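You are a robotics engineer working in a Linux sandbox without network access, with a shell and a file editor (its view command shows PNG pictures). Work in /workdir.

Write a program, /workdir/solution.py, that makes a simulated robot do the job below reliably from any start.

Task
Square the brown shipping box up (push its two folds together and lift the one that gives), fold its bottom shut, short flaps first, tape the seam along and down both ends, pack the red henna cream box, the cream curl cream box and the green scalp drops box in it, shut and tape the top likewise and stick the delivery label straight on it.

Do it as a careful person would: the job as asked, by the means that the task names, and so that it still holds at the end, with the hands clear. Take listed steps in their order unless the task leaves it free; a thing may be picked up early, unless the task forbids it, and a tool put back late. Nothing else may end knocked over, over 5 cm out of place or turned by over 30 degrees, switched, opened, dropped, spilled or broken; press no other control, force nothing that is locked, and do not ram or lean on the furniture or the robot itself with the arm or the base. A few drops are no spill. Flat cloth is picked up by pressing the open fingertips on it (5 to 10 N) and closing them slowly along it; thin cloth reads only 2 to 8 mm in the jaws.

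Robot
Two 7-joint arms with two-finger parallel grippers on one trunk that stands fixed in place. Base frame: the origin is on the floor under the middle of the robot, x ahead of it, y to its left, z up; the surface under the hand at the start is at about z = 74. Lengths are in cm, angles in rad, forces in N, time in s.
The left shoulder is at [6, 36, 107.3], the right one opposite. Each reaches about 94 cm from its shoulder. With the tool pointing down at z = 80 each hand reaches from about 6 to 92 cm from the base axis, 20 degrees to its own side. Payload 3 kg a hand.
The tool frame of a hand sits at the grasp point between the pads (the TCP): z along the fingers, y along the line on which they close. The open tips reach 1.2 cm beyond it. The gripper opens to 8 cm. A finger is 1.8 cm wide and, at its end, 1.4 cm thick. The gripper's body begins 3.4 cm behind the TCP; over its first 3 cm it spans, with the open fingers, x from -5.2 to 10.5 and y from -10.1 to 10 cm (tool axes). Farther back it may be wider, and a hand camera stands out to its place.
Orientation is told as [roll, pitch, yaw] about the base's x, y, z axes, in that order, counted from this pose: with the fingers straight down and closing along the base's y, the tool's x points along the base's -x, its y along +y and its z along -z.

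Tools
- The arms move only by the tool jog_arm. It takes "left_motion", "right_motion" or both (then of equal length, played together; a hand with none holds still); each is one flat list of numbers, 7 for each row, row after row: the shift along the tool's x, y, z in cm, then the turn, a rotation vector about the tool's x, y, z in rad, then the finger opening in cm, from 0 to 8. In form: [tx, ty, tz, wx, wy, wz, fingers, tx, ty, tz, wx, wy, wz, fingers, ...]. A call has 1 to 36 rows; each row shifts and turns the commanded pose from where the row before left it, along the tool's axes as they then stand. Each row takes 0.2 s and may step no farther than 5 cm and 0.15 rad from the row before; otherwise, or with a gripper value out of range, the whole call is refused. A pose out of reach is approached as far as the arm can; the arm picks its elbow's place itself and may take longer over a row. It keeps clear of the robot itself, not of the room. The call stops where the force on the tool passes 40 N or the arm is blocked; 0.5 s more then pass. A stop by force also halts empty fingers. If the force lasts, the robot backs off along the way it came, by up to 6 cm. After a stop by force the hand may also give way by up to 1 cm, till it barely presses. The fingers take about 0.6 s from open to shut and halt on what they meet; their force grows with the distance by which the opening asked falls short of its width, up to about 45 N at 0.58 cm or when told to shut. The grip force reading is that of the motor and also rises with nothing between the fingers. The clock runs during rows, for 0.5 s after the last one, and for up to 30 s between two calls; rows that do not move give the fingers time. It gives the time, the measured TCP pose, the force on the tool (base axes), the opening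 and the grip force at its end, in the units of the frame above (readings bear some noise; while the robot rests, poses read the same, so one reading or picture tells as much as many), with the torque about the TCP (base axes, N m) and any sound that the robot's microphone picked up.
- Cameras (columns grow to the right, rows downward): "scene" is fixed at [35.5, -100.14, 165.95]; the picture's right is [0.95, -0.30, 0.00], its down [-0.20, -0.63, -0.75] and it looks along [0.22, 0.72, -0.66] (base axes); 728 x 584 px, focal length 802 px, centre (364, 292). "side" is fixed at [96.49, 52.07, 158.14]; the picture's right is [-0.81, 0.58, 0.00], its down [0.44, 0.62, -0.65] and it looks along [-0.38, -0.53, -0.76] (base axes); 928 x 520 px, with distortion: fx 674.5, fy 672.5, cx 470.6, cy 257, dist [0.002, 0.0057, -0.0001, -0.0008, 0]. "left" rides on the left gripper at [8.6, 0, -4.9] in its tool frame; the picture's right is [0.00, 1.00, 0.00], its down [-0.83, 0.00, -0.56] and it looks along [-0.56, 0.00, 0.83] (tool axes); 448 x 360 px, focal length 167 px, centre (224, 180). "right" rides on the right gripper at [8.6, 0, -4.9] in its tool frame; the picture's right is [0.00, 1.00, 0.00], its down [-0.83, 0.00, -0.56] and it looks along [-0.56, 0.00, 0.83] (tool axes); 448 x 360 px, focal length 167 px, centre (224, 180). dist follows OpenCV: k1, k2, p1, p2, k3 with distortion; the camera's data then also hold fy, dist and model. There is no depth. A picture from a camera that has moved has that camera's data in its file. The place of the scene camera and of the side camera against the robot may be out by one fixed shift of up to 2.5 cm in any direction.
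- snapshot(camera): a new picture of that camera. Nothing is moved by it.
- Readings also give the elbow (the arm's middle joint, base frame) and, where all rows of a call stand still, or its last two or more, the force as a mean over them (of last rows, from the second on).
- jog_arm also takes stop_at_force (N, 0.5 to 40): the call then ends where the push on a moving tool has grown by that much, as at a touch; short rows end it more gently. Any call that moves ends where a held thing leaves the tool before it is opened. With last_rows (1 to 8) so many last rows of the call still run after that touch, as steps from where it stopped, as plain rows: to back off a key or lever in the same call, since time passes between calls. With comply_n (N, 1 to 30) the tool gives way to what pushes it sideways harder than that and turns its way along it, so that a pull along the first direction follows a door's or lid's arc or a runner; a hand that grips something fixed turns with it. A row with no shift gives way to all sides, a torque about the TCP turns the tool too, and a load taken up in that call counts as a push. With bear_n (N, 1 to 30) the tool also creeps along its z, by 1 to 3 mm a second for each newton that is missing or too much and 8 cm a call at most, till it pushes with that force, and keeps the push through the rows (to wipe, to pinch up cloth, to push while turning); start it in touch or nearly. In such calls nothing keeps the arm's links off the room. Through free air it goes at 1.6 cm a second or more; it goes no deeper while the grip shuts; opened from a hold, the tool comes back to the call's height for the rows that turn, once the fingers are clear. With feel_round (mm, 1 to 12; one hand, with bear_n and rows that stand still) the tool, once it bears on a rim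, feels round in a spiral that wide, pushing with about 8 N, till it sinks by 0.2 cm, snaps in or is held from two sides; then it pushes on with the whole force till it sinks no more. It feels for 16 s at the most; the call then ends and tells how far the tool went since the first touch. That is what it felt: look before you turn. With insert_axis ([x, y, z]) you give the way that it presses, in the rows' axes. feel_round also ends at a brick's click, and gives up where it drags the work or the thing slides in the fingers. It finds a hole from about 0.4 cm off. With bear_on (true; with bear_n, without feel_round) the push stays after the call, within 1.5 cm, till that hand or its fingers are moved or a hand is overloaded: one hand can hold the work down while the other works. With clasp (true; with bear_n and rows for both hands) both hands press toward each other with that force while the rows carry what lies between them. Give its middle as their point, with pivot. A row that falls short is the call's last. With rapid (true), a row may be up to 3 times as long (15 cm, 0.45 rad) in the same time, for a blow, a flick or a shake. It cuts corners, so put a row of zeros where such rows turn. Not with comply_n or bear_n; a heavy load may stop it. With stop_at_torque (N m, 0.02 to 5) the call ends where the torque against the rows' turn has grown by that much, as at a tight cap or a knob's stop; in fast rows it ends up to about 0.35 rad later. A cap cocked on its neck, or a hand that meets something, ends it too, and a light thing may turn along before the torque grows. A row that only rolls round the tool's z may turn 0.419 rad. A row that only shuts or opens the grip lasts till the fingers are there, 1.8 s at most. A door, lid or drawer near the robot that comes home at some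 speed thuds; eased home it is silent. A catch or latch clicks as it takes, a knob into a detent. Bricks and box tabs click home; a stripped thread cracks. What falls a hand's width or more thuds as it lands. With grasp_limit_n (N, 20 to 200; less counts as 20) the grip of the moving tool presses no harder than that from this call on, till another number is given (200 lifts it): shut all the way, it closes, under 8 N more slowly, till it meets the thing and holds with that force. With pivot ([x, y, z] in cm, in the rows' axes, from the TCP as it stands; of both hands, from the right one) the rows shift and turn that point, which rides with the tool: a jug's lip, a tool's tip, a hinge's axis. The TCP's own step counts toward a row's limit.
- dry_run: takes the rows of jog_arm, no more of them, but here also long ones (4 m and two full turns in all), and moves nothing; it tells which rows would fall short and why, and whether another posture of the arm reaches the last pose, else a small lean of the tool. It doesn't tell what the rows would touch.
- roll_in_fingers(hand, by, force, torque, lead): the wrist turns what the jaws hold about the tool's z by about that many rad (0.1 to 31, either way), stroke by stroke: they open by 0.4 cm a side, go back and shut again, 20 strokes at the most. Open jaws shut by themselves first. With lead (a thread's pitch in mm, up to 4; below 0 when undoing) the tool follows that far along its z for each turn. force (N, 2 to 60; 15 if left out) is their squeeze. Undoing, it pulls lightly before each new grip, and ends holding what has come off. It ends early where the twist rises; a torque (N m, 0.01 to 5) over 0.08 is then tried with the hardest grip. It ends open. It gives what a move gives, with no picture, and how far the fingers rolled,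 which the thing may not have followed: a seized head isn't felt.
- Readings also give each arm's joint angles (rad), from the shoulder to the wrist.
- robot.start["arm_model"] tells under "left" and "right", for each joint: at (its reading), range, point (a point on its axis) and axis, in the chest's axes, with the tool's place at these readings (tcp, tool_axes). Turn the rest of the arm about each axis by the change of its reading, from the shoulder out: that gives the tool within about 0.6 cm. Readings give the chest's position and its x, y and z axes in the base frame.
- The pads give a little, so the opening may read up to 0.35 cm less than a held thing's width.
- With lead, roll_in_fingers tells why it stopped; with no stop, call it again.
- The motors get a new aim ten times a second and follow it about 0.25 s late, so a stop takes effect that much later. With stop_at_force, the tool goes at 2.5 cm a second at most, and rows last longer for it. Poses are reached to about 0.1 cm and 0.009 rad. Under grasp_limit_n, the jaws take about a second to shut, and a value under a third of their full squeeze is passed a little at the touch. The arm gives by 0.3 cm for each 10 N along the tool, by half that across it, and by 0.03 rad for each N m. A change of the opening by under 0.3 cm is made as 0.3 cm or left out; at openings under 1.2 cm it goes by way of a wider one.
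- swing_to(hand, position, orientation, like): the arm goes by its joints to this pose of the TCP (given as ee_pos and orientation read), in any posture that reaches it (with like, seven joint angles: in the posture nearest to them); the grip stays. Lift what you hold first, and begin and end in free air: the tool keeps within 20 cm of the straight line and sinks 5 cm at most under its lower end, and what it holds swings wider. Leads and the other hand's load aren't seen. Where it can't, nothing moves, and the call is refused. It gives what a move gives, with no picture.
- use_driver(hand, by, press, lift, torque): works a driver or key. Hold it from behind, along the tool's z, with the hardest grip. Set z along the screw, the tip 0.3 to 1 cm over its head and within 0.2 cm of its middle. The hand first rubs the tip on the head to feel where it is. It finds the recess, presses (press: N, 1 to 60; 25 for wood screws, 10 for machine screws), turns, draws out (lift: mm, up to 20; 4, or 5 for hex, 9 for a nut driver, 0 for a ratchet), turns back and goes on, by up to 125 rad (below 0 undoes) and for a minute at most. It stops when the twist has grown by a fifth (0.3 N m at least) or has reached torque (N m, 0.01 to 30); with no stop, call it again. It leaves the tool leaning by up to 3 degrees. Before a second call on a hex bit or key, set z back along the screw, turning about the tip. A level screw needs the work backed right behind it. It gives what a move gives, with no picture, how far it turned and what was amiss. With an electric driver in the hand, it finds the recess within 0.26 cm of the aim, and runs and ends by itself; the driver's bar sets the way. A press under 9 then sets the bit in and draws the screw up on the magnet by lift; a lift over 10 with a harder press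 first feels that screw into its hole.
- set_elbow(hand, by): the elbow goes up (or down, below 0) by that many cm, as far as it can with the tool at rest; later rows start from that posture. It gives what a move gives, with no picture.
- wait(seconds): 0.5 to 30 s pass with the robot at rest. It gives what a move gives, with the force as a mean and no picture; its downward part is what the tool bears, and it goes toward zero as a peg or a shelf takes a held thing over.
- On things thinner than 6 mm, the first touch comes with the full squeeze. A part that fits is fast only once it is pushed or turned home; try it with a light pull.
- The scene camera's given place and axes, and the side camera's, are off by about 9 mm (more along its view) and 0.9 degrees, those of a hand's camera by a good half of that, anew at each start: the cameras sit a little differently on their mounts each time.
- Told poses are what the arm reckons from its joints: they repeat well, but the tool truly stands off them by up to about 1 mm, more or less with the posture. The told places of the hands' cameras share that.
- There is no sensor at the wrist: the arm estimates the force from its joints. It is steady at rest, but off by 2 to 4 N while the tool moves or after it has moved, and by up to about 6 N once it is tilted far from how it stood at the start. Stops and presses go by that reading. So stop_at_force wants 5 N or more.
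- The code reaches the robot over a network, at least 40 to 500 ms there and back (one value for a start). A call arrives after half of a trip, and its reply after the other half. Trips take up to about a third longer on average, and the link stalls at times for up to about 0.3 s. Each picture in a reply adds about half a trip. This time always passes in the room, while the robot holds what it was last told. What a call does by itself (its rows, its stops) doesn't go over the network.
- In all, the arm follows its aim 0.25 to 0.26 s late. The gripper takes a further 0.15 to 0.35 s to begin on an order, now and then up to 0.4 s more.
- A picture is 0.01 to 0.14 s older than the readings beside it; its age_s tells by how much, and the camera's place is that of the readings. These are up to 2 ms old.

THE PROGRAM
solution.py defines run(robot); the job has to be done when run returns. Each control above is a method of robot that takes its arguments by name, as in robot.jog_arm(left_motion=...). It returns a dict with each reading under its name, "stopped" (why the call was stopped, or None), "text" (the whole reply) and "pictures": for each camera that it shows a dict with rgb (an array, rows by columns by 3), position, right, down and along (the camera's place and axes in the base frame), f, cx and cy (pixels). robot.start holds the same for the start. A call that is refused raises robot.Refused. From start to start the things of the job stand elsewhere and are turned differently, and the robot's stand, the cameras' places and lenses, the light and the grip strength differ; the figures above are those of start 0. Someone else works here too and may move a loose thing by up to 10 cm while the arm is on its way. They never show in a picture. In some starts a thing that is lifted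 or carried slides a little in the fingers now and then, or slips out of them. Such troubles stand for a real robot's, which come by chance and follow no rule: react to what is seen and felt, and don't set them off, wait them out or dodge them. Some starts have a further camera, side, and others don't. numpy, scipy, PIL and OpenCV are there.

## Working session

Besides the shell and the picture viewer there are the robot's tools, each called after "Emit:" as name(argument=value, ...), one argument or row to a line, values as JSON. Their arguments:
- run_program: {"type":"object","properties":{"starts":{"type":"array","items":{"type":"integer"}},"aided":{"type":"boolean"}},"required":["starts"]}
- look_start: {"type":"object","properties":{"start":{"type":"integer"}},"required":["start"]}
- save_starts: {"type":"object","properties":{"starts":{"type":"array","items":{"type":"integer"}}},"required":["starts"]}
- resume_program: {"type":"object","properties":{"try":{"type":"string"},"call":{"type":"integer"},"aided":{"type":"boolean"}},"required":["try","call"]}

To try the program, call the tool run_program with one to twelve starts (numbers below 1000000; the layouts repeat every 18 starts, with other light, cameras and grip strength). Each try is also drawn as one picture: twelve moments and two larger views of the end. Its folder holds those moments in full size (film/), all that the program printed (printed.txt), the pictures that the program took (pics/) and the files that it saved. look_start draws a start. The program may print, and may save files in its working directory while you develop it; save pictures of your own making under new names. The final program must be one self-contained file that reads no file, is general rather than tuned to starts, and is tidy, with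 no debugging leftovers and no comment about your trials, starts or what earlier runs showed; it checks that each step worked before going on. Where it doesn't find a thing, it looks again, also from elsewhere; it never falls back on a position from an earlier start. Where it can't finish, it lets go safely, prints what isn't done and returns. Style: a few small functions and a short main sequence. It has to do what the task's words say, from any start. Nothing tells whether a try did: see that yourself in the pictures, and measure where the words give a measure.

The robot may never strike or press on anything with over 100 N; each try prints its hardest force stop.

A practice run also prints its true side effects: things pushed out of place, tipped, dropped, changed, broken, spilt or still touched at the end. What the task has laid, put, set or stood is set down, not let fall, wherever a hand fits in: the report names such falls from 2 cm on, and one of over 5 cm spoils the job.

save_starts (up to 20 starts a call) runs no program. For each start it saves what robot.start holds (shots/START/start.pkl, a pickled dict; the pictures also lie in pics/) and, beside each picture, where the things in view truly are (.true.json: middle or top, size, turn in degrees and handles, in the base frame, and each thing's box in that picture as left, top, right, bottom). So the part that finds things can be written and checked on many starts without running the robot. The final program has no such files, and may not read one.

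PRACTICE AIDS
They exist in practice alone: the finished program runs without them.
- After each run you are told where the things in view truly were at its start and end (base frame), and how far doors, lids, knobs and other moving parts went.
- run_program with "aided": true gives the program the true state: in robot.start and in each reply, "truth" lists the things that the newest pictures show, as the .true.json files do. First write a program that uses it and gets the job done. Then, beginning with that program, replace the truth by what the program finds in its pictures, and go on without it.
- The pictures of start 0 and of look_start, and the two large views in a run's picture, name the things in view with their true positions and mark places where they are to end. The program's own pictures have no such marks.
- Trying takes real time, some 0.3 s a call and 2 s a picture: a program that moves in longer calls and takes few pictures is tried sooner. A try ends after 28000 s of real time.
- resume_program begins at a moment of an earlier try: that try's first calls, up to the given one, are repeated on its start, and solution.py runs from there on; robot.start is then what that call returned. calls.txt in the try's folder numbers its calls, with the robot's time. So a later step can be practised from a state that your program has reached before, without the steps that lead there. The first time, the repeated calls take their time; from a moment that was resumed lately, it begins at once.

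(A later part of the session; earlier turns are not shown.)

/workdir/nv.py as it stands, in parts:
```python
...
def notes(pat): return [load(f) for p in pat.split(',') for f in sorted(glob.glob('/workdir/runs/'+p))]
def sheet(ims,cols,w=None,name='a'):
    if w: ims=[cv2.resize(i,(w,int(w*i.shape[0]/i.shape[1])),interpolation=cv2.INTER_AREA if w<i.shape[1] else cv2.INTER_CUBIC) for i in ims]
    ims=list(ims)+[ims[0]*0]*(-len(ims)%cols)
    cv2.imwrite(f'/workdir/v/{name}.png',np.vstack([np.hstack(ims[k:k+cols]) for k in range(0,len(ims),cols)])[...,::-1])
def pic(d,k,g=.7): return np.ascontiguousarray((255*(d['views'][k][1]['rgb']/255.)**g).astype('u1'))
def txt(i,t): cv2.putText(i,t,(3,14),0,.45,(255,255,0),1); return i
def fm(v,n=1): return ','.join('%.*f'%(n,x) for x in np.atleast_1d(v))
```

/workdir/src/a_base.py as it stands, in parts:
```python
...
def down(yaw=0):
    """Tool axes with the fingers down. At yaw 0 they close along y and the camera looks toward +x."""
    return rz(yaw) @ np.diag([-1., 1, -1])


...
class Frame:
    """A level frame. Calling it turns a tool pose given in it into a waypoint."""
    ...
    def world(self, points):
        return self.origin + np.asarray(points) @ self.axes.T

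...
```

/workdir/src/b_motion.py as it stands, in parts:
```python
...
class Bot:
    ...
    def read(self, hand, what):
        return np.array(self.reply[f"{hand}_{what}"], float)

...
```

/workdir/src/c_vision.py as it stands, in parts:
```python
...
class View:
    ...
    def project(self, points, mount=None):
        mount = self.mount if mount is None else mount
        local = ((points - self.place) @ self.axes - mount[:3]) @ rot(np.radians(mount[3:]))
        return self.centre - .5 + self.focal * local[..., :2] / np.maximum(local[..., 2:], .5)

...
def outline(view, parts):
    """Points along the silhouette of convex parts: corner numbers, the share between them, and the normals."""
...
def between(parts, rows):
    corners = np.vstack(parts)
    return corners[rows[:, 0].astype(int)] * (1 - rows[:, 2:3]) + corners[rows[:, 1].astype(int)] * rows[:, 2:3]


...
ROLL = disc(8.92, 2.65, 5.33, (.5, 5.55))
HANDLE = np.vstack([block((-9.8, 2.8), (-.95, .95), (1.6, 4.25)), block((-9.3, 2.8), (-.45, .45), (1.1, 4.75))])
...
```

```bash
cd /workdir; cat src/e_steps.py
```

```text
# ---------------------------------------------------------------- finding things

SURVEY = [((48, 25, 108, 0), (48, -48, 108, 0)), ((54, 12, 101, 80), (60, -30, 101, -80)), ((54, 0, 104, 0), (58, -40, 104, 0)),
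          ((60, 12, 100, -90), (60, -42, 100, 90)), ((56, 8, 98, -170), (58, -33, 98, 170))]


def tour(bot, lift):
    """Pictures of the table from a round of poses, as (hand, picture)."""
    pictures = []
    for poses in SURVEY:
        bot.go(*[bot.above(hand, vec(x, y, z + lift), yaw, 8) for hand, (x, y, z, yaw) in zip(HANDS, poses)], step=4.5)
        pictures += [(hand, bot.picture(hand)) for hand in HANDS]
    return pictures


def guess(views, name, near=None):
    """A rough pose of a thing. Trouble if nothing looks like it."""
    pose, score = search(views, *PATTERNS[name], near)
    if score < .25:
        raise Trouble(f"the {name} was not found")
    return orient_flat(views, pose) if name == "flat" else pose


def survey(bot):
    """Finds everything on the table, calibrates the hand cameras on it and chooses where to work."""
    pictures = tour(bot, 4 * bot.attempt)
    bot.colour = {hand: table_colour([picture for side, picture in pictures if side == hand]) for hand in HANDS}
    views = [View(hand, picture, bot.colour[hand], bot.mount[hand]) for hand, picture in pictures]
    poses, qualities = fit(views, [MODELS[name] for name in PATTERNS], [guess(views, name) for name in PATTERNS], calibrate=True)
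    if qualities.min() < .4:
        raise Trouble("not everything on the table was recognised")
    bot.place = dict(zip(PATTERNS, poses))
    map_room(bot, views)
    bot.work = choose_work_place(bot)


def find(bot, name, views):
    """Updates the place of a thing from new views. Tells by how much it has shifted."""
    before = bot.place[name]
    (pose,), (quality,) = fit(views, [MODELS[name]], [before])
    if quality < .55:
        (pose,), (quality,) = fit(views, [MODELS[name]], [guess(views, name, before)], (16, 9, 5, 3, 2))
    if quality < .35:
        raise Trouble(f"the {name} is not where it was")
    bot.place[name] = pose
    return norm(pose[:2] - before[:2]) + abs(wrap(pose[2] - before[2], 0, 180)) / 10


def find_again(bot, names):
    """Looks for things all over the table."""
    views = [View(hand, picture, bot.colour[hand], bot.mount[hand]) for hand, picture in tour(bot, 6)]
    for name in names:
        bot.place[name] = guess(views, name)
        find(bot, name, views)


def watch(bot, centre, height):
    """Views of a place from both sides."""
    def watching(hand):
        position, yaw = vec(centre[0] - 3, centre[1] + 21.5 * SIDE[hand], height), -83 * SIDE[hand]
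        return [bot.above(hand, position, yaw)[0], (position, rz(yaw) @ ry(-22) @ down(), 8)]

    bot.go(*[[bot.raised(hand, height - 4)] for hand in HANDS])
    bot.go(*map(watching, HANDS))
    return bot.look(*HANDS)


def find_box(bot, rims=None):
    """Measures the box, trying the heights of its rim that are possible. Gives the views."""
    pose, rims = bot.place["box"], rims or [bot.rim]
    for lift in (0, 5):
        views = watch(bot, pose, (rims[-1] or ON_FLAPS) + 18.5 + lift)
        trials = [(rim, np.r_[pose[:6], angle, angle] if rim else np.r_[pose[:3], angle, pose[4:]])
                  for rim in rims for angle in ((0, 50, 90) if rim else (12, 40, 65, 87))]
        quality, pose, rim = max(((*fit_box(views, *trial), trial[0]) for trial in trials), key=lambda result: result[0])
        note(bot, "box", views, quality, pose, rim)
        if quality > .55:
            bot.place["box"], bot.rim = pose, rim
            return views
        pose = np.r_[pose[:2], bot.place["box"][2:]]
    raise Trouble("the box was not recognised")


def close_in(bot, name, stance, heights):
    """Comes down over a thing by stages and looks at each, starting anew if the thing has been moved.

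    stance gives (position, yaw, gap) for each hand that is to work on the thing.
    """
    for _ in range(5):
        bot.go(**{hand: [bot.raised(hand, position[2] + heights[0])] for hand, (position, _, _) in stance().items()})
        for height in heights:
            routes = {hand: bot.above(hand, position + (0, 0, height), *rest) for hand, (position, *rest) in stance().items()}
            bot.go(**routes)
            if find(bot, name, bot.look(*routes)) > 1.5:
                break
        else:
            return {hand: (position, down(yaw), gap) for hand, (position, yaw, gap) in stance().items()}
    raise Trouble(f"the {name} does not stay in its place")


# ---------------------------------------------------------------- making room

def slide(bot, hand, name, plan, spot, gap, force, heights):
    """Presses the fingertips on a spot of a thing and slides it through the poses that plan gives."""
    def pressing(pose, turn):
        return Frame(*pose, TABLE).world(spot) + (0, 0, 1.7), pose[2] + turn, gap

    middle = plan()[:, 2].mean()
    turn = wrap(middle + 90, WRIST[hand], 180) - middle
    over = close_in(bot, name, lambda: {hand: pressing(bot.place[name], turn)}, heights)[hand]
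    bot.go(**{hand: [over]}, step=2)
    bot.go(**{hand: [(over[0] - (0, 0, 1.5), None, None)]}, step=.15, stop_at_force=5)
    path = plan()
    bot.go(**{hand: [grip(gap)] * 4}, bear_n=force)
    height = bot.aim[hand][0][2]
    route = [(vec(*position[:2], height), down(yaw), gap) for position, yaw, _ in (pressing(pose, turn) for pose in path)]
    bot.go(**{hand: route}, step=1.5, turn=5, bear_n=force)
    bot.place[name] = path[-1]
    bot.go(**{hand: [bot.raised(hand, height + heights[0])]})
    bot.take_pose(hand)
    find(bot, name, bot.look(hand))


def holding_carton(name, pose, depth):
    """Where the left hand holds a carton at a pose, with its grasp point at a depth under the top."""
    return Frame(*pose, TABLE).world((GRIP_OFFSET, 0, CARTONS[name][2] - depth)), pose[2], CARTONS[name][1] + 1.7


def pick(bot, name, depth):
    """Takes a carton with the left hand and lifts it."""
    (_, width, height), bot.depth = CARTONS[name], depth
    bot.go(right=bot.above("right", HOME["right"], 0))
    for _ in range(3):
        if not choose_grasp(bot, name)[1]:
            slide(bot, "left", name, lambda: choose_nudge(bot, name), (0, 0, height), 4, 6, (14, 7))
        yaw = choose_grasp(bot, name)[0][2]
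        grasp = close_in(bot, name, lambda: {"left": holding_carton(
            name, turned(bot.place[name], wrap(bot.place[name][2], yaw, 180)), depth)}, (16, 7.5))["left"]
        if choose_grasp(bot, name)[1]:
            break
    bot.go([(grasp[0] + (0, 0, depth + 2), *grasp[1:])], step=2.5)
    if bot.go([grasp], stop_at_force=7):
        raise Trouble(f"the fingers did not pass the {name} carton")
    bot.go([grip(0)] * 3, grasp_limit_n=20)
    if abs(bot.read("left", "finger_gap") - width) > .6:
        raise Trouble(f"the {name} carton was not gripped")
    bot.holding = name
    bot.go([bot.raised("left", TABLE + 14)], step=2.5)


def release(bot, hand, gap):
    bot.holding = None
    bot.go(**{hand: [grip(gap)] * 3})


def set_aside(bot, name):
    """Sets the carton in the hand down where it is out of the way."""
    pose = choose_parking(bot, name, bot.zone)
    position, yaw, gap = holding_carton(name, pose, bot.depth)
    bot.go([bot.raised("left", bot.rim + 15 if bot.rim else TABLE + 12)], step=2.5)
    bot.go(bot.above("left", vec(*position[:2], bot.aim["left"][0][2]), yaw) + [(position + (0, 0, 2.5), None, None)], step=3)
    bot.go([(position, None, None)], stop_at_force=6)
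    release(bot, "left", gap)
    bot.place[name] = pose
    bot.go([bot.raised("left", TABLE + 18)])
    find(bot, name, bot.look("left"))


def make_room(bot):
    """Sets the cartons that are in the way aside and slides the flat box to where it can be squared up."""
    if bot.attempt:
        find_again(bot, ["flat", *CARTONS])
    for _ in range(8):
        path = choose_flat_path(bot)
        bot.zone = work_zone(bot, path)
        in_way = [name for name in CARTONS if crowding(clearance(bot.zone), bot.place[name], carton_print(name), .7)]
        if in_way:
            name = max(in_way, key=lambda name: bot.place[name][1] + 99 * choose_grasp(bot, name)[1])
            pick(bot, name, .9)
            set_aside(bot, name)
        elif norm((path[-1] - path[0]) * (1, 1, .3)) > 1.8:
            bot.go(bot.above("left", HOME["left"], 0))
            slide(bot, "right", "flat", lambda: choose_flat_path(bot), (3, 0, 1.4), 8, 12, (24, 14))
        else:
            return
    raise Trouble("the flat box could not be brought into place")


# ---------------------------------------------------------------- squaring up

PUSHES = [(0, 1.15), (8, 1.1), (14, .7), (20, .4), (30, .2), (40, .1), *[(angle, 0) for angle in range(50, 91, 10)]]


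def square_up(bot):
    """Pushes the folds together, lifts the one that gives, and bends a short flap in to keep the box open."""
    def lying():
        if "flat" in bot.place:
            return Frame(*bot.place["flat"], TABLE), 0
        *pose, skew = bot.place["box"][:4]
        return Frame(*Frame(*pose).world((8.5 - WALL * sin(skew), 0, 0))[:2], pose[2], TABLE), 90 - skew

    def pushing(side, angle, push, height=0):
        x, z = ((-20.5 + push - max(.8, 5.2 - (5 * cos(angle) - .3) / max(sin(angle), .1)), 1.5) if side > 0 else
                (4.35 + 17 * cos(angle) - push, max(1.5, .9 + 17 * sin(angle) - max(angle - 50, 0) / 40)))
        return lying()[0](x, 0, z + height, down(90 - 90 * side), 5)

    def bending(angle, back=0.):
        """The end of the left hand's body bends the flap."""
        return flat.tip(vec(-21.5 - back, -5.7, 6 + angle / 70) + rz(angle) @ (0, -6.5, 0), down(90 + angle / 2), (0, -10.1, 0))

    if "flat" in bot.place:
        close_in(bot, "flat", lambda: {hand: (pushing(SIDE[hand], 0, -1.2)[0], lying()[0].yaw + 90 - 90 * SIDE[hand], 5)
                                       for hand in HANDS}, (24, 16))
    else:
        find_box(bot)
        bot.both(pushing, [(lying()[1], -3, 22)])
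    flat, opened = lying()
    bot.both(pushing, [(opened, -1.2)], step=1.5)
    bot.place.pop("flat", None)
    bot.place["box"] = vec(*flat.world((-8.5 + WALL * cos(opened), 0, 0))[:2], flat.yaw, 90 - opened, 0, 0, 0, 0)
    bot.both(pushing, [(opened, np.interp(opened, *zip(*PUSHES)))], step=.5)
    bot.both(pushing, [step for step in PUSHES if step[0] > opened], step=.8)
    bot.place["box"] = vec(*flat.world((-8.5, 0, 0))[:2], flat.yaw, 12, 26, 0, 0, 0)
    bot.go(right=[flat(3.7, 0, 14.2)], step=.5)
    bot.go(right=[grip(5)] * 4, bear_n=14, bear_on=True)
    bot.go([flat(-29, 0, 2), flat(-33.5, 0, 10), flat(-34, -12.4, 10, down(90), 0), bending(0, 1.5)])
    bot.go([bending(angle) for angle in range(0, 71, 10)] + [grip(0)] * 5, step=.7)
    bot.go([bending(30, 1), bending(0, 2)], step=1.5)
    bot.go([flat(-34, -12, 27)], [flat(5.5, 0, 15.5), flat(10, 0, 27)], step=2)
    bot.take_pose("right")
    find_box(bot)
    if bot.place["box"][3] > 24:
        raise Trouble("the box did not stay open")


def stand_up(bot):
    """Takes the open box by a bottom flap and stands it on its top flaps."""
    def carrying(centre, yaw, height, pitch, back=0., gap=None):
        return Frame(*centre, yaw, TABLE + height)(*rx(-pitch) @ vec(lean, -11.55 - back, rise), rx(90 - pitch) @ down(), gap)

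    if bot.attempt:
        find_box(bot, (None, ON_FLAPS))
        if bot.rim:
            return
        if bot.place["box"][3] > 24:
            square_up(bot)
    middle, (yaw, skew) = bot.place["box"][:2], bot.place["box"][2:4]
    lean, rise = WALL * sin(skew), WALL * cos(skew)
    over = carrying(middle, yaw, rise + 14, 0, 4)[0]
    bot.go(bot.above("left", over + (0, 8, 3), yaw, 6), bot.above("right", HOME["right"], 0))
    bot.go([(over, rz(yaw) @ rx(60) @ down(), None), carrying(middle, yaw, rise + .3, 0, 5)])
    bot.go([carrying(middle, yaw, rise + .3, 0)], step=2)
    bot.go([grip(0)] * 3, grasp_limit_n=200)
    if not .1 < bot.read("left", "finger_gap") < .7:
        release(bot, "left", 6)
        raise Trouble("the flap was not gripped")
    bot.holding = "box"
    upright = bot.work[:2] + ((rz(FOLD_YAW) - rz(yaw)) @ (lean, rise, 0))[:2]
    bot.go([carrying(middle, yaw, 14.5, 12), carrying(.7 * middle + .3 * upright, yaw, 21, 45), carrying(upright, yaw, 22, 90),
            carrying(bot.work[:2], FOLD_YAW, 22, 90), carrying(bot.work[:2], FOLD_YAW, 16.5, 90)], step=2.5, turn=7)
    bot.go([carrying(bot.work[:2], FOLD_YAW, 13.4, 90)], stop_at_force=7)
    release(bot, "left", 3)
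    bot.go([bot.raised("left", TABLE + 38)])
    bot.place["box"][:3], bot.rim = turned(bot.work, FOLD_YAW), ON_FLAPS
    find_box(bot)
```

```bash
cd /workdir; cat src/f_box.py src/g_main.py; cat dev.py; cat build.sh lg.sh nv.py
```

```text
# ---------------------------------------------------------------- folding and moving the standing box

def box_frame(bot):
    return Frame(*bot.place["box"][:3], bot.rim)


def fold_short_flaps(bot):
    """Each hand bends a short flap well past level, so that it stays down."""
    def tucking(side, inward, height, shear=0., gap=8):
        stagger = 2.6 * skew * np.clip(1.2 - inward / 5, 0, 1)
        return box(-side * (END + 5.52 - inward + stagger), -side * (2.6 - 4 * skew * shear), height,
                   ry(-8 * side) @ down(-90 * side), gap)

    box, skew = box_frame(bot), sin(bot.place["box"][3])
    bot.both(tucking, [(-1.5, 12.5), (-1.5, 5.75)])
    bot.both(tucking, [(.3, 5.75), (2.6, 5), (4.3, 3.85, .1), (5.5, 2.55, .3), (6.1, 1.45, .5), (6.3, .75, .7), (6.3, 0, .7),
                       (6.3, -1.35, .4), (6.3, -2.6)], step=.7)
    bot.both(tucking, [(6.3, -2.6, 0, gap) for gap in np.linspace(7, 2.6, 6)])
    bot.wait(2)
    bot.both(tucking, [(6.3, -2.6, 0, 6), (6.3, 3.5), (3, 12.5)])
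    bot.place["box"][3:6] = 0, 90, 90


def fold_long_flaps(bot):
    """The hands press both long flaps down at once, so that the box stays in place."""
    def pressing(side, inward, height):
        return box.tip((0, side * (WALL - inward), height), rx(-35 * side) @ down(-90 * side), (-.9, 0, 1.2), 8)

    box = box_frame(bot)
    bot.both(pressing, [(-7, 12), (-2.5, 7)])
    if bot.both(pressing, [(.3, 7), (3, 6.3), (4.7, 5), (5.5, 3), (5.7, 1.8)], step=1, stop_at_force=20):
        raise Trouble("the long flaps jammed")
    bot.both(pressing, [(5.7, 1.25)], step=.5)
    bot.wait(3)
    bot.both(pressing, [(4, 4), (0, 8), (-6, 10)])


def fold_flaps(bot):
    """Folds the upper flaps in, short ones first."""
    bring_box(bot, turned(bot.work, FOLD_YAW), (4, 8))
    if bot.place["box"][6:].min() < 25:
        fold_short_flaps(bot)
        find_box(bot)
    fold_long_flaps(bot)
    find_box(bot)
    if bot.place["box"][6:].min() < 33:
        raise Trouble("the long flaps were not folded")


def shift_box(bot, goal):
    """Takes the box between the fingertips and slides it to a goal.

    The fingers slip along the walls, so it is moved across its length, turned, and moved across again.
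    """
    def clasping(side, x, y, yaw, out=-.1, lift=0.):
        return Frame(x, y, yaw, bot.rim).tip((0, side * (8.85 + out), lift - 3), ry(15) @ rx(-47 * side) @ down(-90 * side),
                                             (-.9, 0, 1.2), 5)

    start = bot.place["box"][:3]
    across = np.c_[rz(start[2])[:2, 1], rz(goal[2])[:2, 1]]
    first, last = np.linalg.solve(across.T @ across + .02 * np.eye(2), across.T @ (goal - start)[:2])
    pivot = start[:2] + first * across[:, 0]
    end = vec(*pivot + last * across[:, 1], goal[2])
    bot.both(clasping, [(*start, 9, 12), (*start, 3.5, 3), (*start, 2)])
    bot.both(clasping, [start], step=.5)
    bot.both(clasping, [(*pivot, yaw) for yaw in np.linspace(start[2], goal[2], 7)] + [end], step=2, turn=6)
    bot.both(clasping, [(*end, 2.5), (*end, 5, 6), (*end, 9, 12)])
    bot.place["box"][:3] = end


def bring_box(bot, goal, within=(3, 5)):
    """Looks at the box and shifts it till it stands at the goal. Gives its frame."""
    for _ in range(4):
        find_box(bot)
        box = box_frame(bot)
        if norm(box.origin[:2] - goal[:2]) < within[0] and abs(box.yaw - goal[2]) < within[1]:
            return box
        shift_box(bot, goal)
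    raise Trouble("the box could not be brought into place")


def roll(bot, grasp, yaw, corners, goal):
    """Clasps the long walls at a point and rolls the box over its end by a quarter turn. Gives the point's new place."""
    def clasping(side, point, angle, out=-.45):
        return Frame(*point[:2], yaw, point[2]).tip((0, side * (8.85 + out), 0), ry(angle - 90) @ rx(-73 * side) @ down(90 * side),
                                                    (.9, 0, 1.2), 5)

    def carried(angle, gap):
        return vec(*grasp[:2] + (goal - grasp[:2]) * angle / 90, TABLE + gap - (corners @ ry(angle).T)[:, 2].min()), angle

    end = carried(90, 0)[0]
    bot.both(clasping, [(grasp + (0, 0, 3), 0, 4), (grasp, 0, 1.5)])
    bot.both(clasping, [(grasp, 0)], step=.5)
    bot.both(clasping, [carried(angle, 1.5) for angle in range(0, 91, 15)], step=2, turn=6)
    bot.both(clasping, [(end, 90)], step=.5)
    bot.both(clasping, [(end, 90, 2), (end + (0, 0, 5), 90, 4)])
    return end


def turn_over(bot):
    """Stands the box on its taped bottom by two quarter turns."""
    box = bring_box(bot, bot.work)
    grasp, shift = box.world((0, 0, -5.05)), 2.5 * box.axes[:, 0]
    for hand, like in zip(HANDS, ([0, .7, .4, 2.1, 1.9, 1.1, -1], [-.3, .5, .1, 2.3, 1.7, 1.4, -1])):
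        side = SIDE[hand]
        bot.swing(hand, *box.tip((0, side * 17, 7), ry(-60) @ rx(-73 * side) @ down(90 * side), (.9, 0, 1.2))[:2], like)
    grasp = roll(bot, grasp, box.yaw, block((-12.4, 12.4), (0,), (5.4, -13.6)), bot.work[:2] + shift[:2])
    roll(bot, grasp - shift, box.yaw, block((7.9, -11.1), (0,), (-12.4, 12.4)), bot.work[:2])
    bot.go(*[[(bot.aim[hand][0] + (0, 8 * SIDE[hand], 10), None, 8)] for hand in HANDS])
    bot.home(*HANDS)
    bot.place["box"], bot.rim = vec(*bot.work[:2], box.yaw, 0, 0, 0, 0, 0), UPRIGHT
    find_box(bot)


# ---------------------------------------------------------------- taping

ROLLER = vec(-19.5, -3.4, 0)            # in the tool frame, with the gun in the hand


def take_gun(bot):
    def stance():
        return {"right": (vec(*bot.place["gun"][:2], TABLE + 2.9), wrap(bot.place["gun"][2], WRIST["right"]), 6)}

    grasp = close_in(bot, "gun", stance, (22, 9))["right"]
    bot.go(right=[(grasp[0] + (0, 0, 3.5), *grasp[1:])], step=2.5)
    if bot.go(right=[grasp], stop_at_force=8):
        raise Trouble("the fingers did not pass the tape gun's handle")
    bot.go(right=[grip(0)] * 3, grasp_limit_n=200)
    if not 1.7 < bot.read("right", "finger_gap") < 2.6:
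        raise Trouble("the tape gun was not gripped")
    bot.holding = "gun"
    note(bot, "gun", bot.look("right"))
    bot.go(right=[bot.raised("right", TABLE + 14)], step=2.5)


def put_gun_back(bot):
    place, yaw = vec(*bot.place["gun"][:2], TABLE + 2.9), bot.place["gun"][2]
    bot.go(right=[(vec(58, -52, 104), down(), None), (place + (0, 0, 12), down(yaw), None), (place + (0, 0, 3), None, None)])
    bot.go(right=[(place, None, None)], stop_at_force=8)
    release(bot, "right", 6)
    bot.go(right=[bot.raised("right", TABLE + 22)])


def tape(bot):
    """The left hand holds the flaps shut while the gun runs up the far end, along the seam and down the near end."""
    def rolling(*steps):
        return [box.tip((x, y, z), ry(-lean - 90) @ rx(-90), ROLLER)
                for x, z, lean, y in ((*step, 0)[:4] for step in steps)]

    box = bring_box(bot, turned(bot.work, TAPE_YAW))
    bot.home(*HANDS)
    take_gun(bot)
    bot.go([box(-9, 10, 14, ry(-8) @ down(), 8), box(-9, 0, 12), box(-9, 0, 7)], [(vec(58, -52, 104), down(), None)])
    bot.go([box(-9, 0, .9)], step=1)
    bot.go(right=rolling((0, 0, 15, -24), (8, 4, 20, -10), (15.5, 3, 18), (15, -4.4, 3)), step=3, turn=7)
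    note(bot, "gun", bot.look("right"))
    bot.go(right=rolling((12.1, -4.4, 0)), step=.7)
    bot.go(right=rolling((12.1, 1, 0), (11.7, 1.4, 3), (10, 1.4, 5), (2.5, 1.4, 5)), step=1)
    aside = rx(-17) @ down(-90)
    bot.go([box(-9, 0, 5), box(-9, 12, 8, rx(-15) @ down(-45)), box(-2, 10, 5, aside), box(-1, 7.6, 2.5)])
    bot.go([box(-1, 7.6, .95)], step=.5)
    bot.go(right=rolling((-6, 1.4, 8), (-12.4, 1.4, 8), (-13, 1.15, 10), (-13.2, .7, 18), (-13.1, .2, 32), (-12.8, -.3, 48),
                         (-12.6, -1.2, 60), (-12.5, -4.4, 60)), step=1, turn=7)
    bot.go(right=rolling((-14, -4.4, 57), (-16, -4.4, 50), (-18, -4.4, 43), (-19, -2.5, 35), (-19, 3, 20)), step=1, turn=7)
    note(bot, "gun", bot.look("right"))
    bot.go([box(-1, 10, 8), box(-1, 20, 16)], rolling((-10, 3, 15, -22)), step=3)
    put_gun_back(bot)
    check_tape(bot)


def taped(views, box, points):
    """Whether the box is yellower at nearly all of the points than beside them."""
    found = np.zeros(len(points), bool)
    for view in views:
        pixels = np.array([view.project(box.world(points + (0, y, 0))) for y in (0, -5, 5)])
        yellow = sample(np.log(view.rgb[..., 0] / view.rgb[..., 2]), pixels)
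        found |= (yellow[0] > yellow[1:].max(0) + .17) & view.shows(pixels).all(0)
    return found.mean() > .85


def check_tape(bot):
    """Looks at the seam and at both ends."""
    views = find_box(bot)
    box = box_frame(bot)
    seam = bot.place["box"][6:].min() > 78 and taped(views, box, block(range(-11, 12), (0,), (.25,)))
    bot.go([box(-12, 12, 16, down(-45)), box(-22, 2, 14, down(-30))], bot.above("right", HOME["right"], 0))
    note(bot, "tape", bot.look("left"))
    near = taped(bot.look("left"), box, block((-12.4,), (-1, 0, 1), (-1, -2, -3)))
    bot.go([box(-12, 12, 16, down(-45)), box(-2, 20, 16, down(-90))], [box(10, -22, 16, down(60)), box(18, -7, 14, down(135))])
    note(bot, "tape", bot.look("right"))
    far = taped(bot.look("right"), box, block((12.4,), (-1, 0, 1), (-1, -2, -3)))
    bot.go(right=[box(10, -22, 16, down(60))])
    if not (seam and near and far):
        raise Trouble("the tape does not run along the seam and down both ends")


# ---------------------------------------------------------------- packing and labelling

# Where each carton goes: along the box, its roll, and the height of what it is laid on, from the rim.
SLOTS = {"green": (-3.1, 14, -9.75), "cream": (2.1, -4, -9.2), "red": (0, 0, -6)}


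def pack_carton(bot, name):
    """Lays a carton across the box, between the short flaps' reach."""
    (_, width, height), (x, roll_angle, floor), depth = CARTONS[name], SLOTS[name], .5
    if bot.attempt:
        find_again(bot, [name])
    box = bring_box(bot, turned(bot.work, PACK_YAW))
    pick(bot, name, depth)
    tilted, level_axes = ry(roll_angle) @ down(-90), down(-90)
    middle = vec(x, 0, floor + (height * tilted[2, 2] * -1 + width * abs(tilted[2, 1])) / 2)
    x, y, z = middle + tilted @ vec(-GRIP_OFFSET, 0, depth - height / 2)
    bot.go([bot.raised("left", bot.rim + 15)])
    bot.go(bot.above("left", box.world((0, y, 15)), box.yaw - 90) + [box(0, y, 7)])
    bot.go([box(0, y, 2), box(.6 * x, y, z + 4.5, tilted), box(x, y, z + 2.5)], step=1.5)
    bot.go([box(x, y, z)], stop_at_force=7)
    if bot.aim["left"][0][2] > bot.rim + z + 2:
        raise Trouble(f"the {name} carton did not go in")
    release(bot, "left", width + .9)
    del bot.place[name]
    bot.go([box(.8 * x, y, z + 3.5), box(0, y, 3, level_axes), box(0, y, 13)], step=1.5)
    note(bot, "packed", bot.look("left"))


def take_label(bot):
    """Pinches the end of the label that overhangs the feeder and lifts it off."""
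    def pinching(x, height, gap=None):
        return Frame(*bot.place["label"], TABLE + 7.5).tip((x - 5.7, 0, height), ry(-50) @ down(-90), (0, 0, 1.2), gap)

    bot.go([Frame(*bot.place["label"], TABLE + 7.5)(-12, -4, 18, down(-90), 4)], bot.above("right", HOME["right"], 0))
    for _ in range(3):
        bot.go([pinching(-1, 9)])
        if find(bot, "label", bot.look("left")) < 1:
            break
    bot.go([pinching(-1, .3), pinching(1.7, .3)], step=1.5)
    bot.go([pinching(1.7, .5, 2), pinching(1.7, .9, 0), grip(0), grip(0)], grasp_limit_n=200)
    bot.go([pinching(1.7, 3), pinching(1.7, 8), pinching(0, 15)], step=1)
    note(bot, "label", bot.look("left"))


def stick_label(bot):
    """Lays the label along one half of the top, far end first, and rubs it on."""
    def laying(x, height, pitch, gap=None):
        return box.tip((x, LABEL_Y, height + .3), ry(pitch - 90) @ down(-90), (0, 0, 1.2), gap)

    box = bring_box(bot, choose_label_place(bot))
    take_label(bot)
    bot.go([laying(-1, 14, 50), laying(-.9, 8, 35)], step=3)
    bot.go([laying(*step) for step in ((-.8, 6.8, 36), (-1.9, 5.5, 45), (-2.6, 4, 52), (-3, 2.4, 58), (-3.2, 2, 64))], step=.7)
    bot.go([grip(2)] * 5)
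    bot.go([laying(-5.5, 2.3, 64), laying(-8, 4, 64), laying(-10, 8, 64)], step=1)
    bot.go([box(0, LABEL_Y, 9, down(), 3.5)])
    note(bot, "label", bot.look("left"))
    for x in (0, 2.3, 4.6, -2.3, -4.6):
        bot.go([box(x, LABEL_Y, 2.3)])
        bot.go([box(x, LABEL_Y, .3)], stop_at_force=7)
        bot.go([box(x, LABEL_Y, 2.8)])
    find_box(bot)


LABEL_Y = -4.1


# ---------------------------------------------------------------- the job

def let_go(bot):
    """Sets down what is held and takes the hands clear."""
    if bot.holding in CARTONS:
        set_aside(bot, bot.holding)
    elif bot.holding == "gun":
        bot.go([bot.raised("left", bot.rim + 16)], [bot.raised("right", bot.rim + 12)], step=2)
        put_gun_back(bot)
    elif bot.holding == "box":
        bot.go([(bot.aim["left"][0] - (0, 0, 12), None, None)], stop_at_force=7)
        release(bot, "left", 6)
    bot.holding = None
    bot.go(*[[(position - 5 * axes[:, 2], None, None)] for position, axes, _ in bot.aim.values()], step=1.5)
    bot.go(*[[bot.raised(hand, TABLE + 34), grip(8)] for hand in HANDS], step=3)
    bot.home(*HANDS)


def attempt(bot, step):
    """Tries a step up to four times, letting go after each failure. Tells whether it worked."""
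    for bot.attempt in range(4):
        for action in (step, let_go, let_go):
            try:
                action(bot)
                if action is step:
                    return True
                break
            except (Trouble, bot.robot.Refused) as trouble:
                print("trouble:", trouble)
    return False


STEPS = [("finding the things", survey), ("making room", make_room), ("squaring up", square_up), ("standing the box", stand_up),
         ("folding the bottom", fold_flaps), ("taping the bottom", tape), ("turning the box over", turn_over),
         *[(f"packing the {name} carton", lambda bot, name=name: pack_carton(bot, name)) for name in SLOTS],
         ("folding the top", fold_flaps), ("taping the top", tape), ("the label", stick_label)]


def run(robot):
    bot = Bot(robot)
    for number, (_, step) in enumerate(STEPS):
        if not attempt(bot, step):
            print("Not done:", ", ".join(name for name, _ in STEPS[number:]))
            return
    attempt(bot, let_go)


# ================= dev harness
import pickle, os, time, traceback, json
CFG = %CFG%
LOG = open('log.txt', 'a', buffering=1); TRUTH = {}; NOTES = []; N = [0]; BOT = [None]; EX = {}
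def fm(v, n=1): return ','.join('0' if abs(x) < .5 * 10 ** -n else '%.*f' % (n, x) for x in np.atleast_1d(v))
def log(*a): print(*a, file=LOG)
def brief(T):
    o = {}
    for n, t in T.items():
        if 'now' in t:
            k = ''.join(w[0] for w in n.split()[1:])
            if k == 'bw': o['W'] = 180 - t['now']
            elif k[1] == 'w': o['W'] = t['now']
            elif abs(t['now']) > 1.5 and not (k[1] == 'b' and abs(t['now'] - 90) < 1): o[k[:2]] = t['now']
    s = ' '.join('%s=%.0f' % kv for kv in sorted(o.items()))
    if 'box' in T: b = T['box']; s += f" B {fm(b['centre'])} y{b['yaw']:.0f} t{b['tilt']}"
    return s
class Spy:
    def __init__(s, r): s.r, s.start, s.Refused, s.lastb, s.seen = r, r.start, r.Refused, '', []
    def __getattr__(s, name):
        def call(**kw):
            R = getattr(s.r, name)(**kw); N[0] += 1; BOT[0].now = R.get('t', 0)
            T = {t['name'].replace('brown shipping box', 'box'): t for t in R.get('truth') or []}
            for t in T.values(): t['n'] = N[0]
            TRUTH.update(T)
            fr = [f for f in traceback.extract_stack()[:-1] if f.name not in ('go', 'both', 'look', 'picture', '<listcomp>', 'swing', 'home', 'wait', 'release')][-1]
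            t = f"#{N[0]} {fr.name}:{fr.lineno} {name[:4]} {kw.get('camera', '')}"
            if 'left_ee_pos' in R:
                for h in HANDS:
                    if h + '_motion' in kw or kw.get('hand') == h:
                        t += f" |{h[0]} {fm(R[h + '_ee_pos'])} e {fm(np.array(R[h + '_ee_pos']) - BOT[0].aim[h][0]) if name == 'jog_arm' else ''} F {fm(R[h + '_force'], 0)} g{R[h + '_finger_gap']:.1f}"
                        if CFG.get('q') or 'out of reach' in R['text']: t += ' q' + fm(R[h + '_joint angles'])
                ex = [l for l in R['text'].split('\n') if not l.startswith(('t:', 'left_', 'right_', 'chest', 'stops so far', 'left joints', 'right joints')) and l not in s.seen and not (l.startswith('hardest') and s.seen.append(l))]
                if ex: t += ' !! ' + ' '.join(ex).replace('the force on the tool', 'F').split('; the commanded')[0][:260]
            hn = BOT[0].holding
            if hn and hn != 'box' and 'left_ee_pos' in R:
                tn = dict(red='red henna cream box', cream='cream curl cream box', green='green scalp drops box', label='delivery label', gun='red tape gun')[hn]
                if tn in T:
                    h = 'right' if hn == 'gun' else 'left'; A = Rotation.from_euler('xyz', R[h + '_orientation']).as_matrix() @ down()
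                    t += f" H {fm((vec(*T[tn]['centre']) - R[h + '_ee_pos']) @ A)} t{T[tn].get('tilt')}"
            b = brief(T)
            if b and b != s.lastb: t += ' || ' + b; s.lastb = b
            log(t); return R
        return call
def true_pose(name):
    T = TRUTH
    try:
        if name == 'flat':
            a, b = [vec(*T[k]['centre'][:2]) for k in ('box left wall', 'box back wall')]; d = (b - a) / norm(b - a)
            return vec(*a + 12 * d, np.degrees(np.arctan2(d[1], d[0])))
        if name == 'gun':
            g = T['red tape gun']; return vec(*(vec(*g['centre']) + rz(g['yaw']) @ vec(-5.36, -1.67, 0))[:2], g['yaw'])
        if name in ('box', 'tube'):
            f, k = vec(*T['box']['centre']), vec(*T['box back wall']['centre']); W = 180 - T['box back wall']['now']; y = T['box']['yaw']
            if name == 'tube': return vec(*(f + rz(y) @ vec(8.5, 0, 0))[:2], y, W)
            y = wrap(y, 0, 180); d = (k - f) @ rz(y)
            return vec(*(f + k)[:2] / 2, y, d[0] / d[1])
        t = T[dict(red='red henna cream box', cream='cream curl cream box', green='green scalp drops box', label='delivery label')[name]]
        return vec(*t['centre'][:2], t['yaw'] + 90)
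    except KeyError: return None
def err(name, p):
    t = true_pose(name)
    return '' if t is None else 'err ' + fm([*(p - t)[:2], wrap(p[2] - t[2], 0, 180), *(p[3:len(t)] - t[3:])], 2)
_View = View
class View(_View):
    def __init__(s, hand, picture, table, mount): _View.__init__(s, hand, picture, table, mount); s.raw = (hand, picture, table, mount.copy())
def note(bot, tag, views, *r):
    if r:
        t = true_pose('box' if r[2] else 'tube'); e = ''
        if t is not None:
            if r[2]: t[3] = np.degrees(np.arctan(t[3]))
            else: t[:2] += (rz(t[2]) @ (-8.5 + 8.6 * cos(t[3]), 0, 0))[:2]; t[3] = 90 - t[3]
            e = 'err ' + fm(r[1][:4] - t)
        log('    box', r[2], fm(r[1]), 'q%.2f' % r[0], e)
    pickle.dump(dict(tag=tag, n=N[0], views=[v.raw for v in views], truth=dict(TRUTH), place={k: np.array(v) for k, v in bot.place.items()}, rim=bot.rim,
                     aim=dict(bot.aim), pose={h: bot.pose(h) for h in HANDS}, true={k: true_pose(k) for k in ('box', 'tube', 'gun', 'label')}), open('n%03d_%s.pkl' % (N[0], tag), 'wb'))
_fit = fit
def fit(views, models, guesses, *a, **k):
    t = time.process_time(); P, Q = _fit(views, models, guesses, *a, **k)
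    for m, p, q in zip(models, P, Q):
        n = [k for k in MODELS if MODELS[k] is m]
        if n: log('    fit', *n, fm(p), 'q%.2f' % q, err(n[0], p) if n else '', 't%.1f' % (time.process_time() - t))
    if k.get('calibrate'): note(BOT[0], 'survey', views)
    return P, Q
def variant():
    for k in range(99):
        try: os.mkdir(f'/workdir/st/v{k}'); log('VARIANT', k); print('variant', k); return k
        except FileExistsError: pass
def run(robot):
    import glob
    first = 0
    if robot.start.get('t', 1) > 0:
        files = sorted(glob.glob('/workdir/runs/*_' + os.getcwd().split('_')[-1] + '/state*.pkl'))[::-1]
        for f in files:
            state, n, T = pickle.load(open(f, 'rb'))
            if n and -.1 < robot.start['t'] - state.get('now', state['reply']['t']) < (.15 if 'now' in state else 1.6): break
        else: print('no state', robot.start['t'], os.getcwd(), len(files)); return
        first = int(f.split('state')[1][:-4]); bot = BOT[0] = Bot(Spy(robot)) if 'left_ee_pos' in robot.start else Bot.__new__(Bot)
        bot.__dict__.update(state); bot.robot = Spy(robot); TRUTH.update(T); N[0] = n; log('from', f)
    else: bot = BOT[0] = Bot(Spy(robot))
    for k in range(first, CFG.get('last', len(STEPS) - 1) + 1):
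        pickle.dump(({a: b for a, b in bot.__dict__.items() if a != 'robot'}, N[0], TRUTH), open(f'state{k}.pkl', 'wb'))
        log(f"== {k} {STEPS[k][0]} call {N[0]} t {bot.reply['t']:.0f}")
        def step(b, f=EX.get(k, STEPS[k][1])):
            try: f(b)
            except Exception as e:
                log('XX', ' <- '.join(f'{f.name}:{f.lineno}' for f in traceback.extract_tb(e.__traceback__)[::-1][:-1]), repr(e)[:200]); print('step', k, 'call', N[0], end=' ')
                if 'truth' in robot.start or 1:
                    for c in ('scene',):
                        try: bot.robot.snapshot(camera=c)
                        except Exception: pass
                raise
        try: ok = step(bot) or True if CFG.get('once') else attempt(bot, step)
        except Exception as e: ok = False; print(repr(e)[:150])
        if not ok: print('FAILED', k, STEPS[k][0], 'call', N[0]); return
        if k == 0: log('    work', fm(bot.work))
    if 'last' not in CFG: attempt(bot, let_go)
    print('done', N[0], bot.reply['t'])
#!/bin/bash
# build.sh -> final solution ; build.sh "dict(...)" [ex.py] -> with dev harness (and an experiment)
cd /workdir; cat src/*.py > solution.py; rm -rf st/v[0-9]*
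if [ -n "$1" ]; then python3 - "$1" <<'Q'
import sys
open('/workdir/solution.py','a').write(open('/workdir/dev.py').read().replace('%CFG%',sys.argv[1]))
Q
fi
[ -n "$2" ] && cat $2 >> solution.py
cd /tmp && python3 -c "exec(open('/workdir/solution.py').read())" && wc -l /workdir/solution.py
#!/bin/bash
# lg.sh RUN from to [width]: log lines between two call numbers
awk -v a=$2 -v b=$3 '/^#/{n=substr($1,2)+0} n>=a&&n<=b' /workdir/runs/$1/log.txt | grep -v " snap " | sed 's/ jog_  */ /; s/ g8.0//g; s/ e 0,0,0 / /g' | cut -c1-${4:-190}
# offline access to notes
import pickle,glob,sys,os
src=''.join(open(f).read() for f in sorted(glob.glob('/workdir/src/*.py'))); exec(src)
def load(f):
    d=pickle.load(open(f,'rb')); d['V']=[View(*v) for v in d['views']]; d['f']=f.split('runs/')[-1]; return d
def notes(pat): return [load(f) for p in pat.split(',') for f in sorted(glob.glob('/workdir/runs/'+p))]
def sheet(ims,cols,w=None,name='a'):
    if w: ims=[cv2.resize(i,(w,int(w*i.shape[0]/i.shape[1])),interpolation=cv2.INTER_AREA if w<i.shape[1] else cv2.INTER_CUBIC) for i in ims]
    ims=list(ims)+[ims[0]*0]*(-len(ims)%cols)
    cv2.imwrite(f'/workdir/v/{name}.png',np.vstack([np.hstack(ims[k:k+cols]) for k in range(0,len(ims),cols)])[...,::-1])
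def pic(d,k,g=.7): return np.ascontiguousarray((255*(d['views'][k][1]['rgb']/255.)**g).astype('u1'))
def txt(i,t): cv2.putText(i,t,(3,14),0,.45,(255,255,0),1); return i
def fm(v,n=1): return ','.join('%.*f'%(n,x) for x in np.atleast_1d(v))
```

```bash
cd /workdir; ls runs/059_start16 | head -50 | tr '\n' ' '; grep -n "==" runs/059_start16/log.txt; grep -n " H " runs/059_start16/log.txt | sed 's/ jog_  */ /; s/ g8.0//g; s/ e 0,0,0 / /g' | cut -c1-260
```

```text
calls.txt film film.png log.txt n015_survey.pkl n035_survey.pkl n127_box.pkl n139_box.pkl n143_box.pkl n152_box.pkl n161_box.pkl n170_box.pkl n179_box.pkl n183_box.pkl n191_box.pkl n202_gun.pkl n207_gun.pkl n215_gun.pkl n224_box.pkl n228_box.pkl n237_box.pkl n241_box.pkl n250_box.pkl n254_box.pkl n263_box.pkl n267_box.pkl pics printed.txt solution.py state0.pkl state1.pkl state2.pkl state3.pkl state4.pkl state5.pkl 1:== 0 finding the things call 0 t 0
51:== 1 making room call 35 t 42
138:== 2 squaring up call 106 t 150
164:== 3 standing the box call 127 t 192
178:== 4 folding the bottom call 139 t 219
225:== 5 taping the bottom call 179 t 291
63:#45 pick:731 |l 59.9,3.5,88.2 e 0.1,0,0.2 F 2,0,-3 g4.5 H 2.7,0.1,1.2 t0
64:#46 set_aside:743 |l 59.9,3.5,88.2 e 0.1,0,0.2 F 2,0,-2 g4.5 H 2.7,0.2,1.2 t0
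65:#47 set_aside:744 |l 53.3,16.6,79.6 e 0,-0.1,0.2 F 1,0,-2 g4.5 H 2.8,0.1,1.3 t0
66:#48 set_aside:745 |l 53.4,16.6,77.1 e 0.1,-0.1,0.2 F 1,0,1 g4.5 H 2.8,0.1,1.2 t0
82:#61 pick:731 |l 63.9,-11.1,88.2 e 0.1,0,0.2 F 0,0,-3 g5.0 H 2.8,0.2,1.1 t0
83:#62 set_aside:743 |l 63.9,-11.2,88.2 e 0.1,0,0.2 F 0,0,-3 g5.0 H 2.8,0.2,1.1 t0
84:#63 set_aside:744 |l 62.4,19.6,79.4 e 0.1,-0.1,0.2 F 1,1,-1 g5.0 H 2.9,0.1,1.1 t0
85:#64 set_aside:745 |l 62.4,19.6,76.9 e 0.1,-0.1,0.2 F 0,1,0 g5.0 H 2.9,0.1,1.1 t0
115:#88 pick:731 |l 76.1,6.4,88.0 F 0,0,-2 g3.7 H 2.9,0,0.9 t0
116:#89 set_aside:743 |l 76.1,6.4,88.1 e 0,0,0.1 F 0,0,-2 g3.7 H 2.9,0.1,1.0 t0
117:#90 set_aside:744 |l 42.8,15.0,79.4 e 0,-0.2,0.2 F 0,1,0 g3.7 H 2.8,0.1,0.9 t0
118:#91 set_aside:745 |l 42.9,15.1,76.9 e 0,-0.2,0.2 F 1,0,-2 g3.7 H 2.8,0.1,1.0 t0
253:#203 take_gun:983 |r 61.8,-70.5,88.2 e 0.1,0,0.2 F -1,0,-5 g2.2 H -4.8,1.8,2.5 t26
254:#204 tape:1003 |l 44.3,-19.7,99.7 e -0.1,-0.1,0.1 F 0,0,0 |r 58.0,-52.0,104.1 e 0,0,0.1 F 0,0,-2 g2.2 H -4.8,1.7,2.5 t26 || W=88 bb=50 fb=52 rb=93 B 56.1,-22.7,87.6 y30 t90
255:#205 tape:1004 |l 44.4,-19.8,94.2 e 0.1,-0.1,0.7 F 2,0,12 g7.8 H -4.8,1.7,2.5 t26 || W=88 rb=93 B 56.1,-22.7,87.6 y30 t90
256:#206 tape:1005 |r 66.9,-6.1,108.0 e -0.1,0.1,0.1 F -5,-2,-5 g2.2 H -4.8,1.7,2.5 t115
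258:#208 tape:1007 |r 65.3,-7.0,107.8 e -0.1,0.2,0.1 F -1,2,-3 g2.3 H -4.7,2.1,2.5 t115 || W=88 B 56.1,-22.8,87.7 y30 t90
259:#209 tape:1008 |r 55.6,-12.9,113.7 F -2,0,-2 g2.2 H -5.0,1.8,2.3 t114 || W=88 B 56.1,-22.7,87.6 y30 t90
260:#210 tape:1010 |l 47.3,-9.1,95.3 e 0,-0.1,0.1 F -2,-1,3 g7.9 H -5.2,2.3,1.4 t101 || W=88 bb=53 fb=53 lb=89 B 54.9,-28.7,87.6 y12 t90
261:#211 tape:1011 |l 47.4,-9.1,93.6 F 1,1,-1 H -5.6,1.8,1.2 t101 || W=88 bb=53 fb=53 lb=89 B 54.9,-30.0,87.6 y10 t90
262:#212 tape:1012 |r 29.5,-28.4,106.4 e -0.1,-0.1,0 F -2,0,-2 g2.2 H -7.3,1.7,0.5 t92 || W=88 bb=53 fb=52 lb=89 B 55.9,-39.8,87.6 y12 t90
263:#213 tape:1012 |r 28.2,-29.2,100.9 e 0,-0.1,0 F -4,-2,-4 g2.2 H -7.3,1.7,0.5 t91
264:#214 tape:1014 |r 32.6,-26.6,115.1 e -0.1,-0.1,0 F -3,-1,-4 g2.2 H -7.3,1.7,0.5 t92
266:#216 tape:1016 |l 41.1,1.7,108.6 F 1,1,-1 |r 53.0,-40.0,115.3 e -0.1,0,0 F -5,0,-2 g2.2 H -7.2,1.7,0.5 t93 || W=88 bb=56 fb=52 lb=89 B 70.9,-48.8,87.6 y18 t90
267:#217 put_gun_back:988 |r 61.8,-70.5,79.9 F 0,-1,-1 g2.2 H -7.1,1.7,1.5 t6 || W=88 bb=53 fb=52 lb=89 B 91.0,-54.2,87.6 y29 t90
268:#218 put_gun_back:989 |r 61.8,-70.5,77.8 e 0,0,0.9 F -1,0,-2 g2.2 !! stopped in row 1 (right hand): F changed by as much as was asked H -7.2,1.7,0.9 t0
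```

```bash
cd /workdir; for r in 057_start0 059_start2; do echo $r; grep " H " runs/$r/log.txt | grep -E "tape|gun" | sed -E 's/^(#[0-9]+ [a-z_]+:[0-9]+).*\|r ([-0-9.,]+) e ([-0-9.,]+) F ([-0-9.,]+) (g[0-9.]+).* H ([-0-9.,]+ t[0-9]+).*/\1 F \4 \5 H \6/' | cut -c1-120; done; grep -h "heard" runs/059_start2/log.txt | sed -E 's/\|[lr] .*!!/!!/' | cut -c1-160
```

```text
057_start0
059_start2
#134 take_gun:983 F 0,0,-6 g2.2 H -5.4,1.8,0 t1
#135 tape:1003 F -1,-0,-6 g2.2 H -5.4,1.8,0 t0
#136 tape:1004 jog_  |l 45.4,-19.5,94.3 e 0.2,-0.2,0.8 F -1,-3,10 g7.9 H -5.4,1.8,0 t0 || W=88 fb=88 lb=95 rb=97
#137 tape:1005 F 0,-3,-3 g2.2 H -5.5,1.8,0 t90
#139 tape:1007 F 6,0,-3 g2.2 H -5.4,1.8,0 t90
#140 tape:1008 F 2,-3,4 g2.2 H -5.5,1.7,0 t90
#141 tape:1010 jog_  |l 48.3,-8.7,95.3 e 0.1,0,0.2 F -2,-1,-0 g8.0 H -5.5,1.7,0 t90
#142 tape:1011 jog_  |l 48.4,-8.8,94.3 e 0.2,-0.1,0.7 F 0,-2,10 g8.0 H -5.5,1.7,0 t90
#143 tape:1012 F -1,-5,-2 g2.2 H -5.6,1.6,0 t90
#144 tape:1012 F -5,-6,-2 g2.2 H -5.6,1.5,0 t90
#145 tape:1014 F 1,-4,-4 g2.2 H -5.6,1.6,0 t90
#147 tape:1016 F 0,-3,-4 g2.2 H -5.6,1.6,0 t90
#148 put_gun_back:988 F -2,0,-4 g2.2 H -5.6,1.7,0.1 t1
#149 put_gun_back:989 F -2,0,-1 g2.2 H -5.6,1.7,0 t0
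#302 take_gun:983 F 0,0,-6 g2.2 H -5.4,1.7,0 t0
#303 tape:1003 F -2,0,-4 g2.2 H -5.4,1.8,-0.1 t0
#304 tape:1004 jog_  |l 45.1,-19.3,85.8 e 0,-0.2,0.7 F -1,0,13 g7.9 H -5.3,1.8,-0.1 t0 || W=89 bt=90 ft=90 lt=90 rt=90
#305 tape:1005 F 1,-3,-3 g2.2 H -5.4,1.7,0 t90
#307 tape:1007 F 7,0,-3 g2.2 H -5.3,1.8,0 t90
#308 tape:1008 F 2,0,4 g2.2 H -5.4,1.7,0 t90
#309 tape:1010 jog_  |l 48.1,-8.5,86.7 e 0,0,0 F -3,-1,-0 g8.0 H -5.4,1.7,0 t90
#310 tape:1011 jog_  |l 48.2,-8.4,85.9 e 0,0.1,0.7 F -4,6,17 g8.0 H -5.4,1.7,0 t90
#311 tape:1012 F -3,-4,-1 g2.2 H -5.5,1.5,0 t90
#312 tape:1012 F -4,-5,-2 g2.2 H -5.5,1.5,0.1 t90
#313 tape:1014 F 0,-2,-5 g2.2 H -5.5,1.6,0 t90
#315 tape:1016 F 0,-3,-4 g2.2 H -5.5,1.6,-0.1 t90
#316 put_gun_back:988 F -1,1,-4 g2.2 H -5.5,1.7,0.1 t1
#317 put_gun_back:989 F -1,-1,-2 g2.2 H -5.5,1.8,0.1 t0
#139 tape:1007 jog_  !! heard: rip H -5.4,1.8,0 t90
#140 tape:1008 jog_  !! heard: rip, rip, rip H -5.5,1.7,0 t90 || W=88
#143 tape:1012 jog_  !! heard: rip, rip, rip, rip H -5.6,1.6,0 t90
#144 tape:1012 jog_  !! heard: rip H -5.6,1.5,0 t90
#145 tape:1014 jog_  !! heard: snap H -5.6,1.6,0 t90
#307 tape:1007 jog_  !! heard: rip H -5.3,1.8,0 t90
#308 tape:1008 jog_  !! heard: rip, rip, rip H -5.4,1.7,0 t90
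#311 tape:1012 jog_  !! heard: rip, rip, rip, rip H -5.5,1.5,0 t90
#312 tape:1012 jog_  !! heard: rip, snap, rip H -5.5,1.5,0.1 t90
#313 tape:1014 jog_  !! heard: snap H -5.5,1.6,0 t90
```

```bash
cd /workdir; cat > t.py <<'E'
exec(open('nv.py').read())
D=notes('059_start2/n*_gun*,059_start16/n*_gun*,057_start0/n*_gun*')
ims=[]
for d in D:
    i=pic(d,0); v=d['V'][0]
    p,A=d['pose']['right']
    pts=[p+(Frame(0,0,0,-2.9).world(part)@down().T)@A.T for part in (ROLL,HANDLE)]
    rows=outline(v,pts); at=v.project(between(pts,rows))
    for q in at: cv2.circle(i,tuple(np.round(q).astype(int).tolist()),1,(0,255,255),-1)
    ims.append(txt(i,d['f'][4:-8]+' '+fm(v.mount,2)))
print(len(ims)); sheet(ims[:12],4,400)
E
python3 t.py
```

```text
15
```

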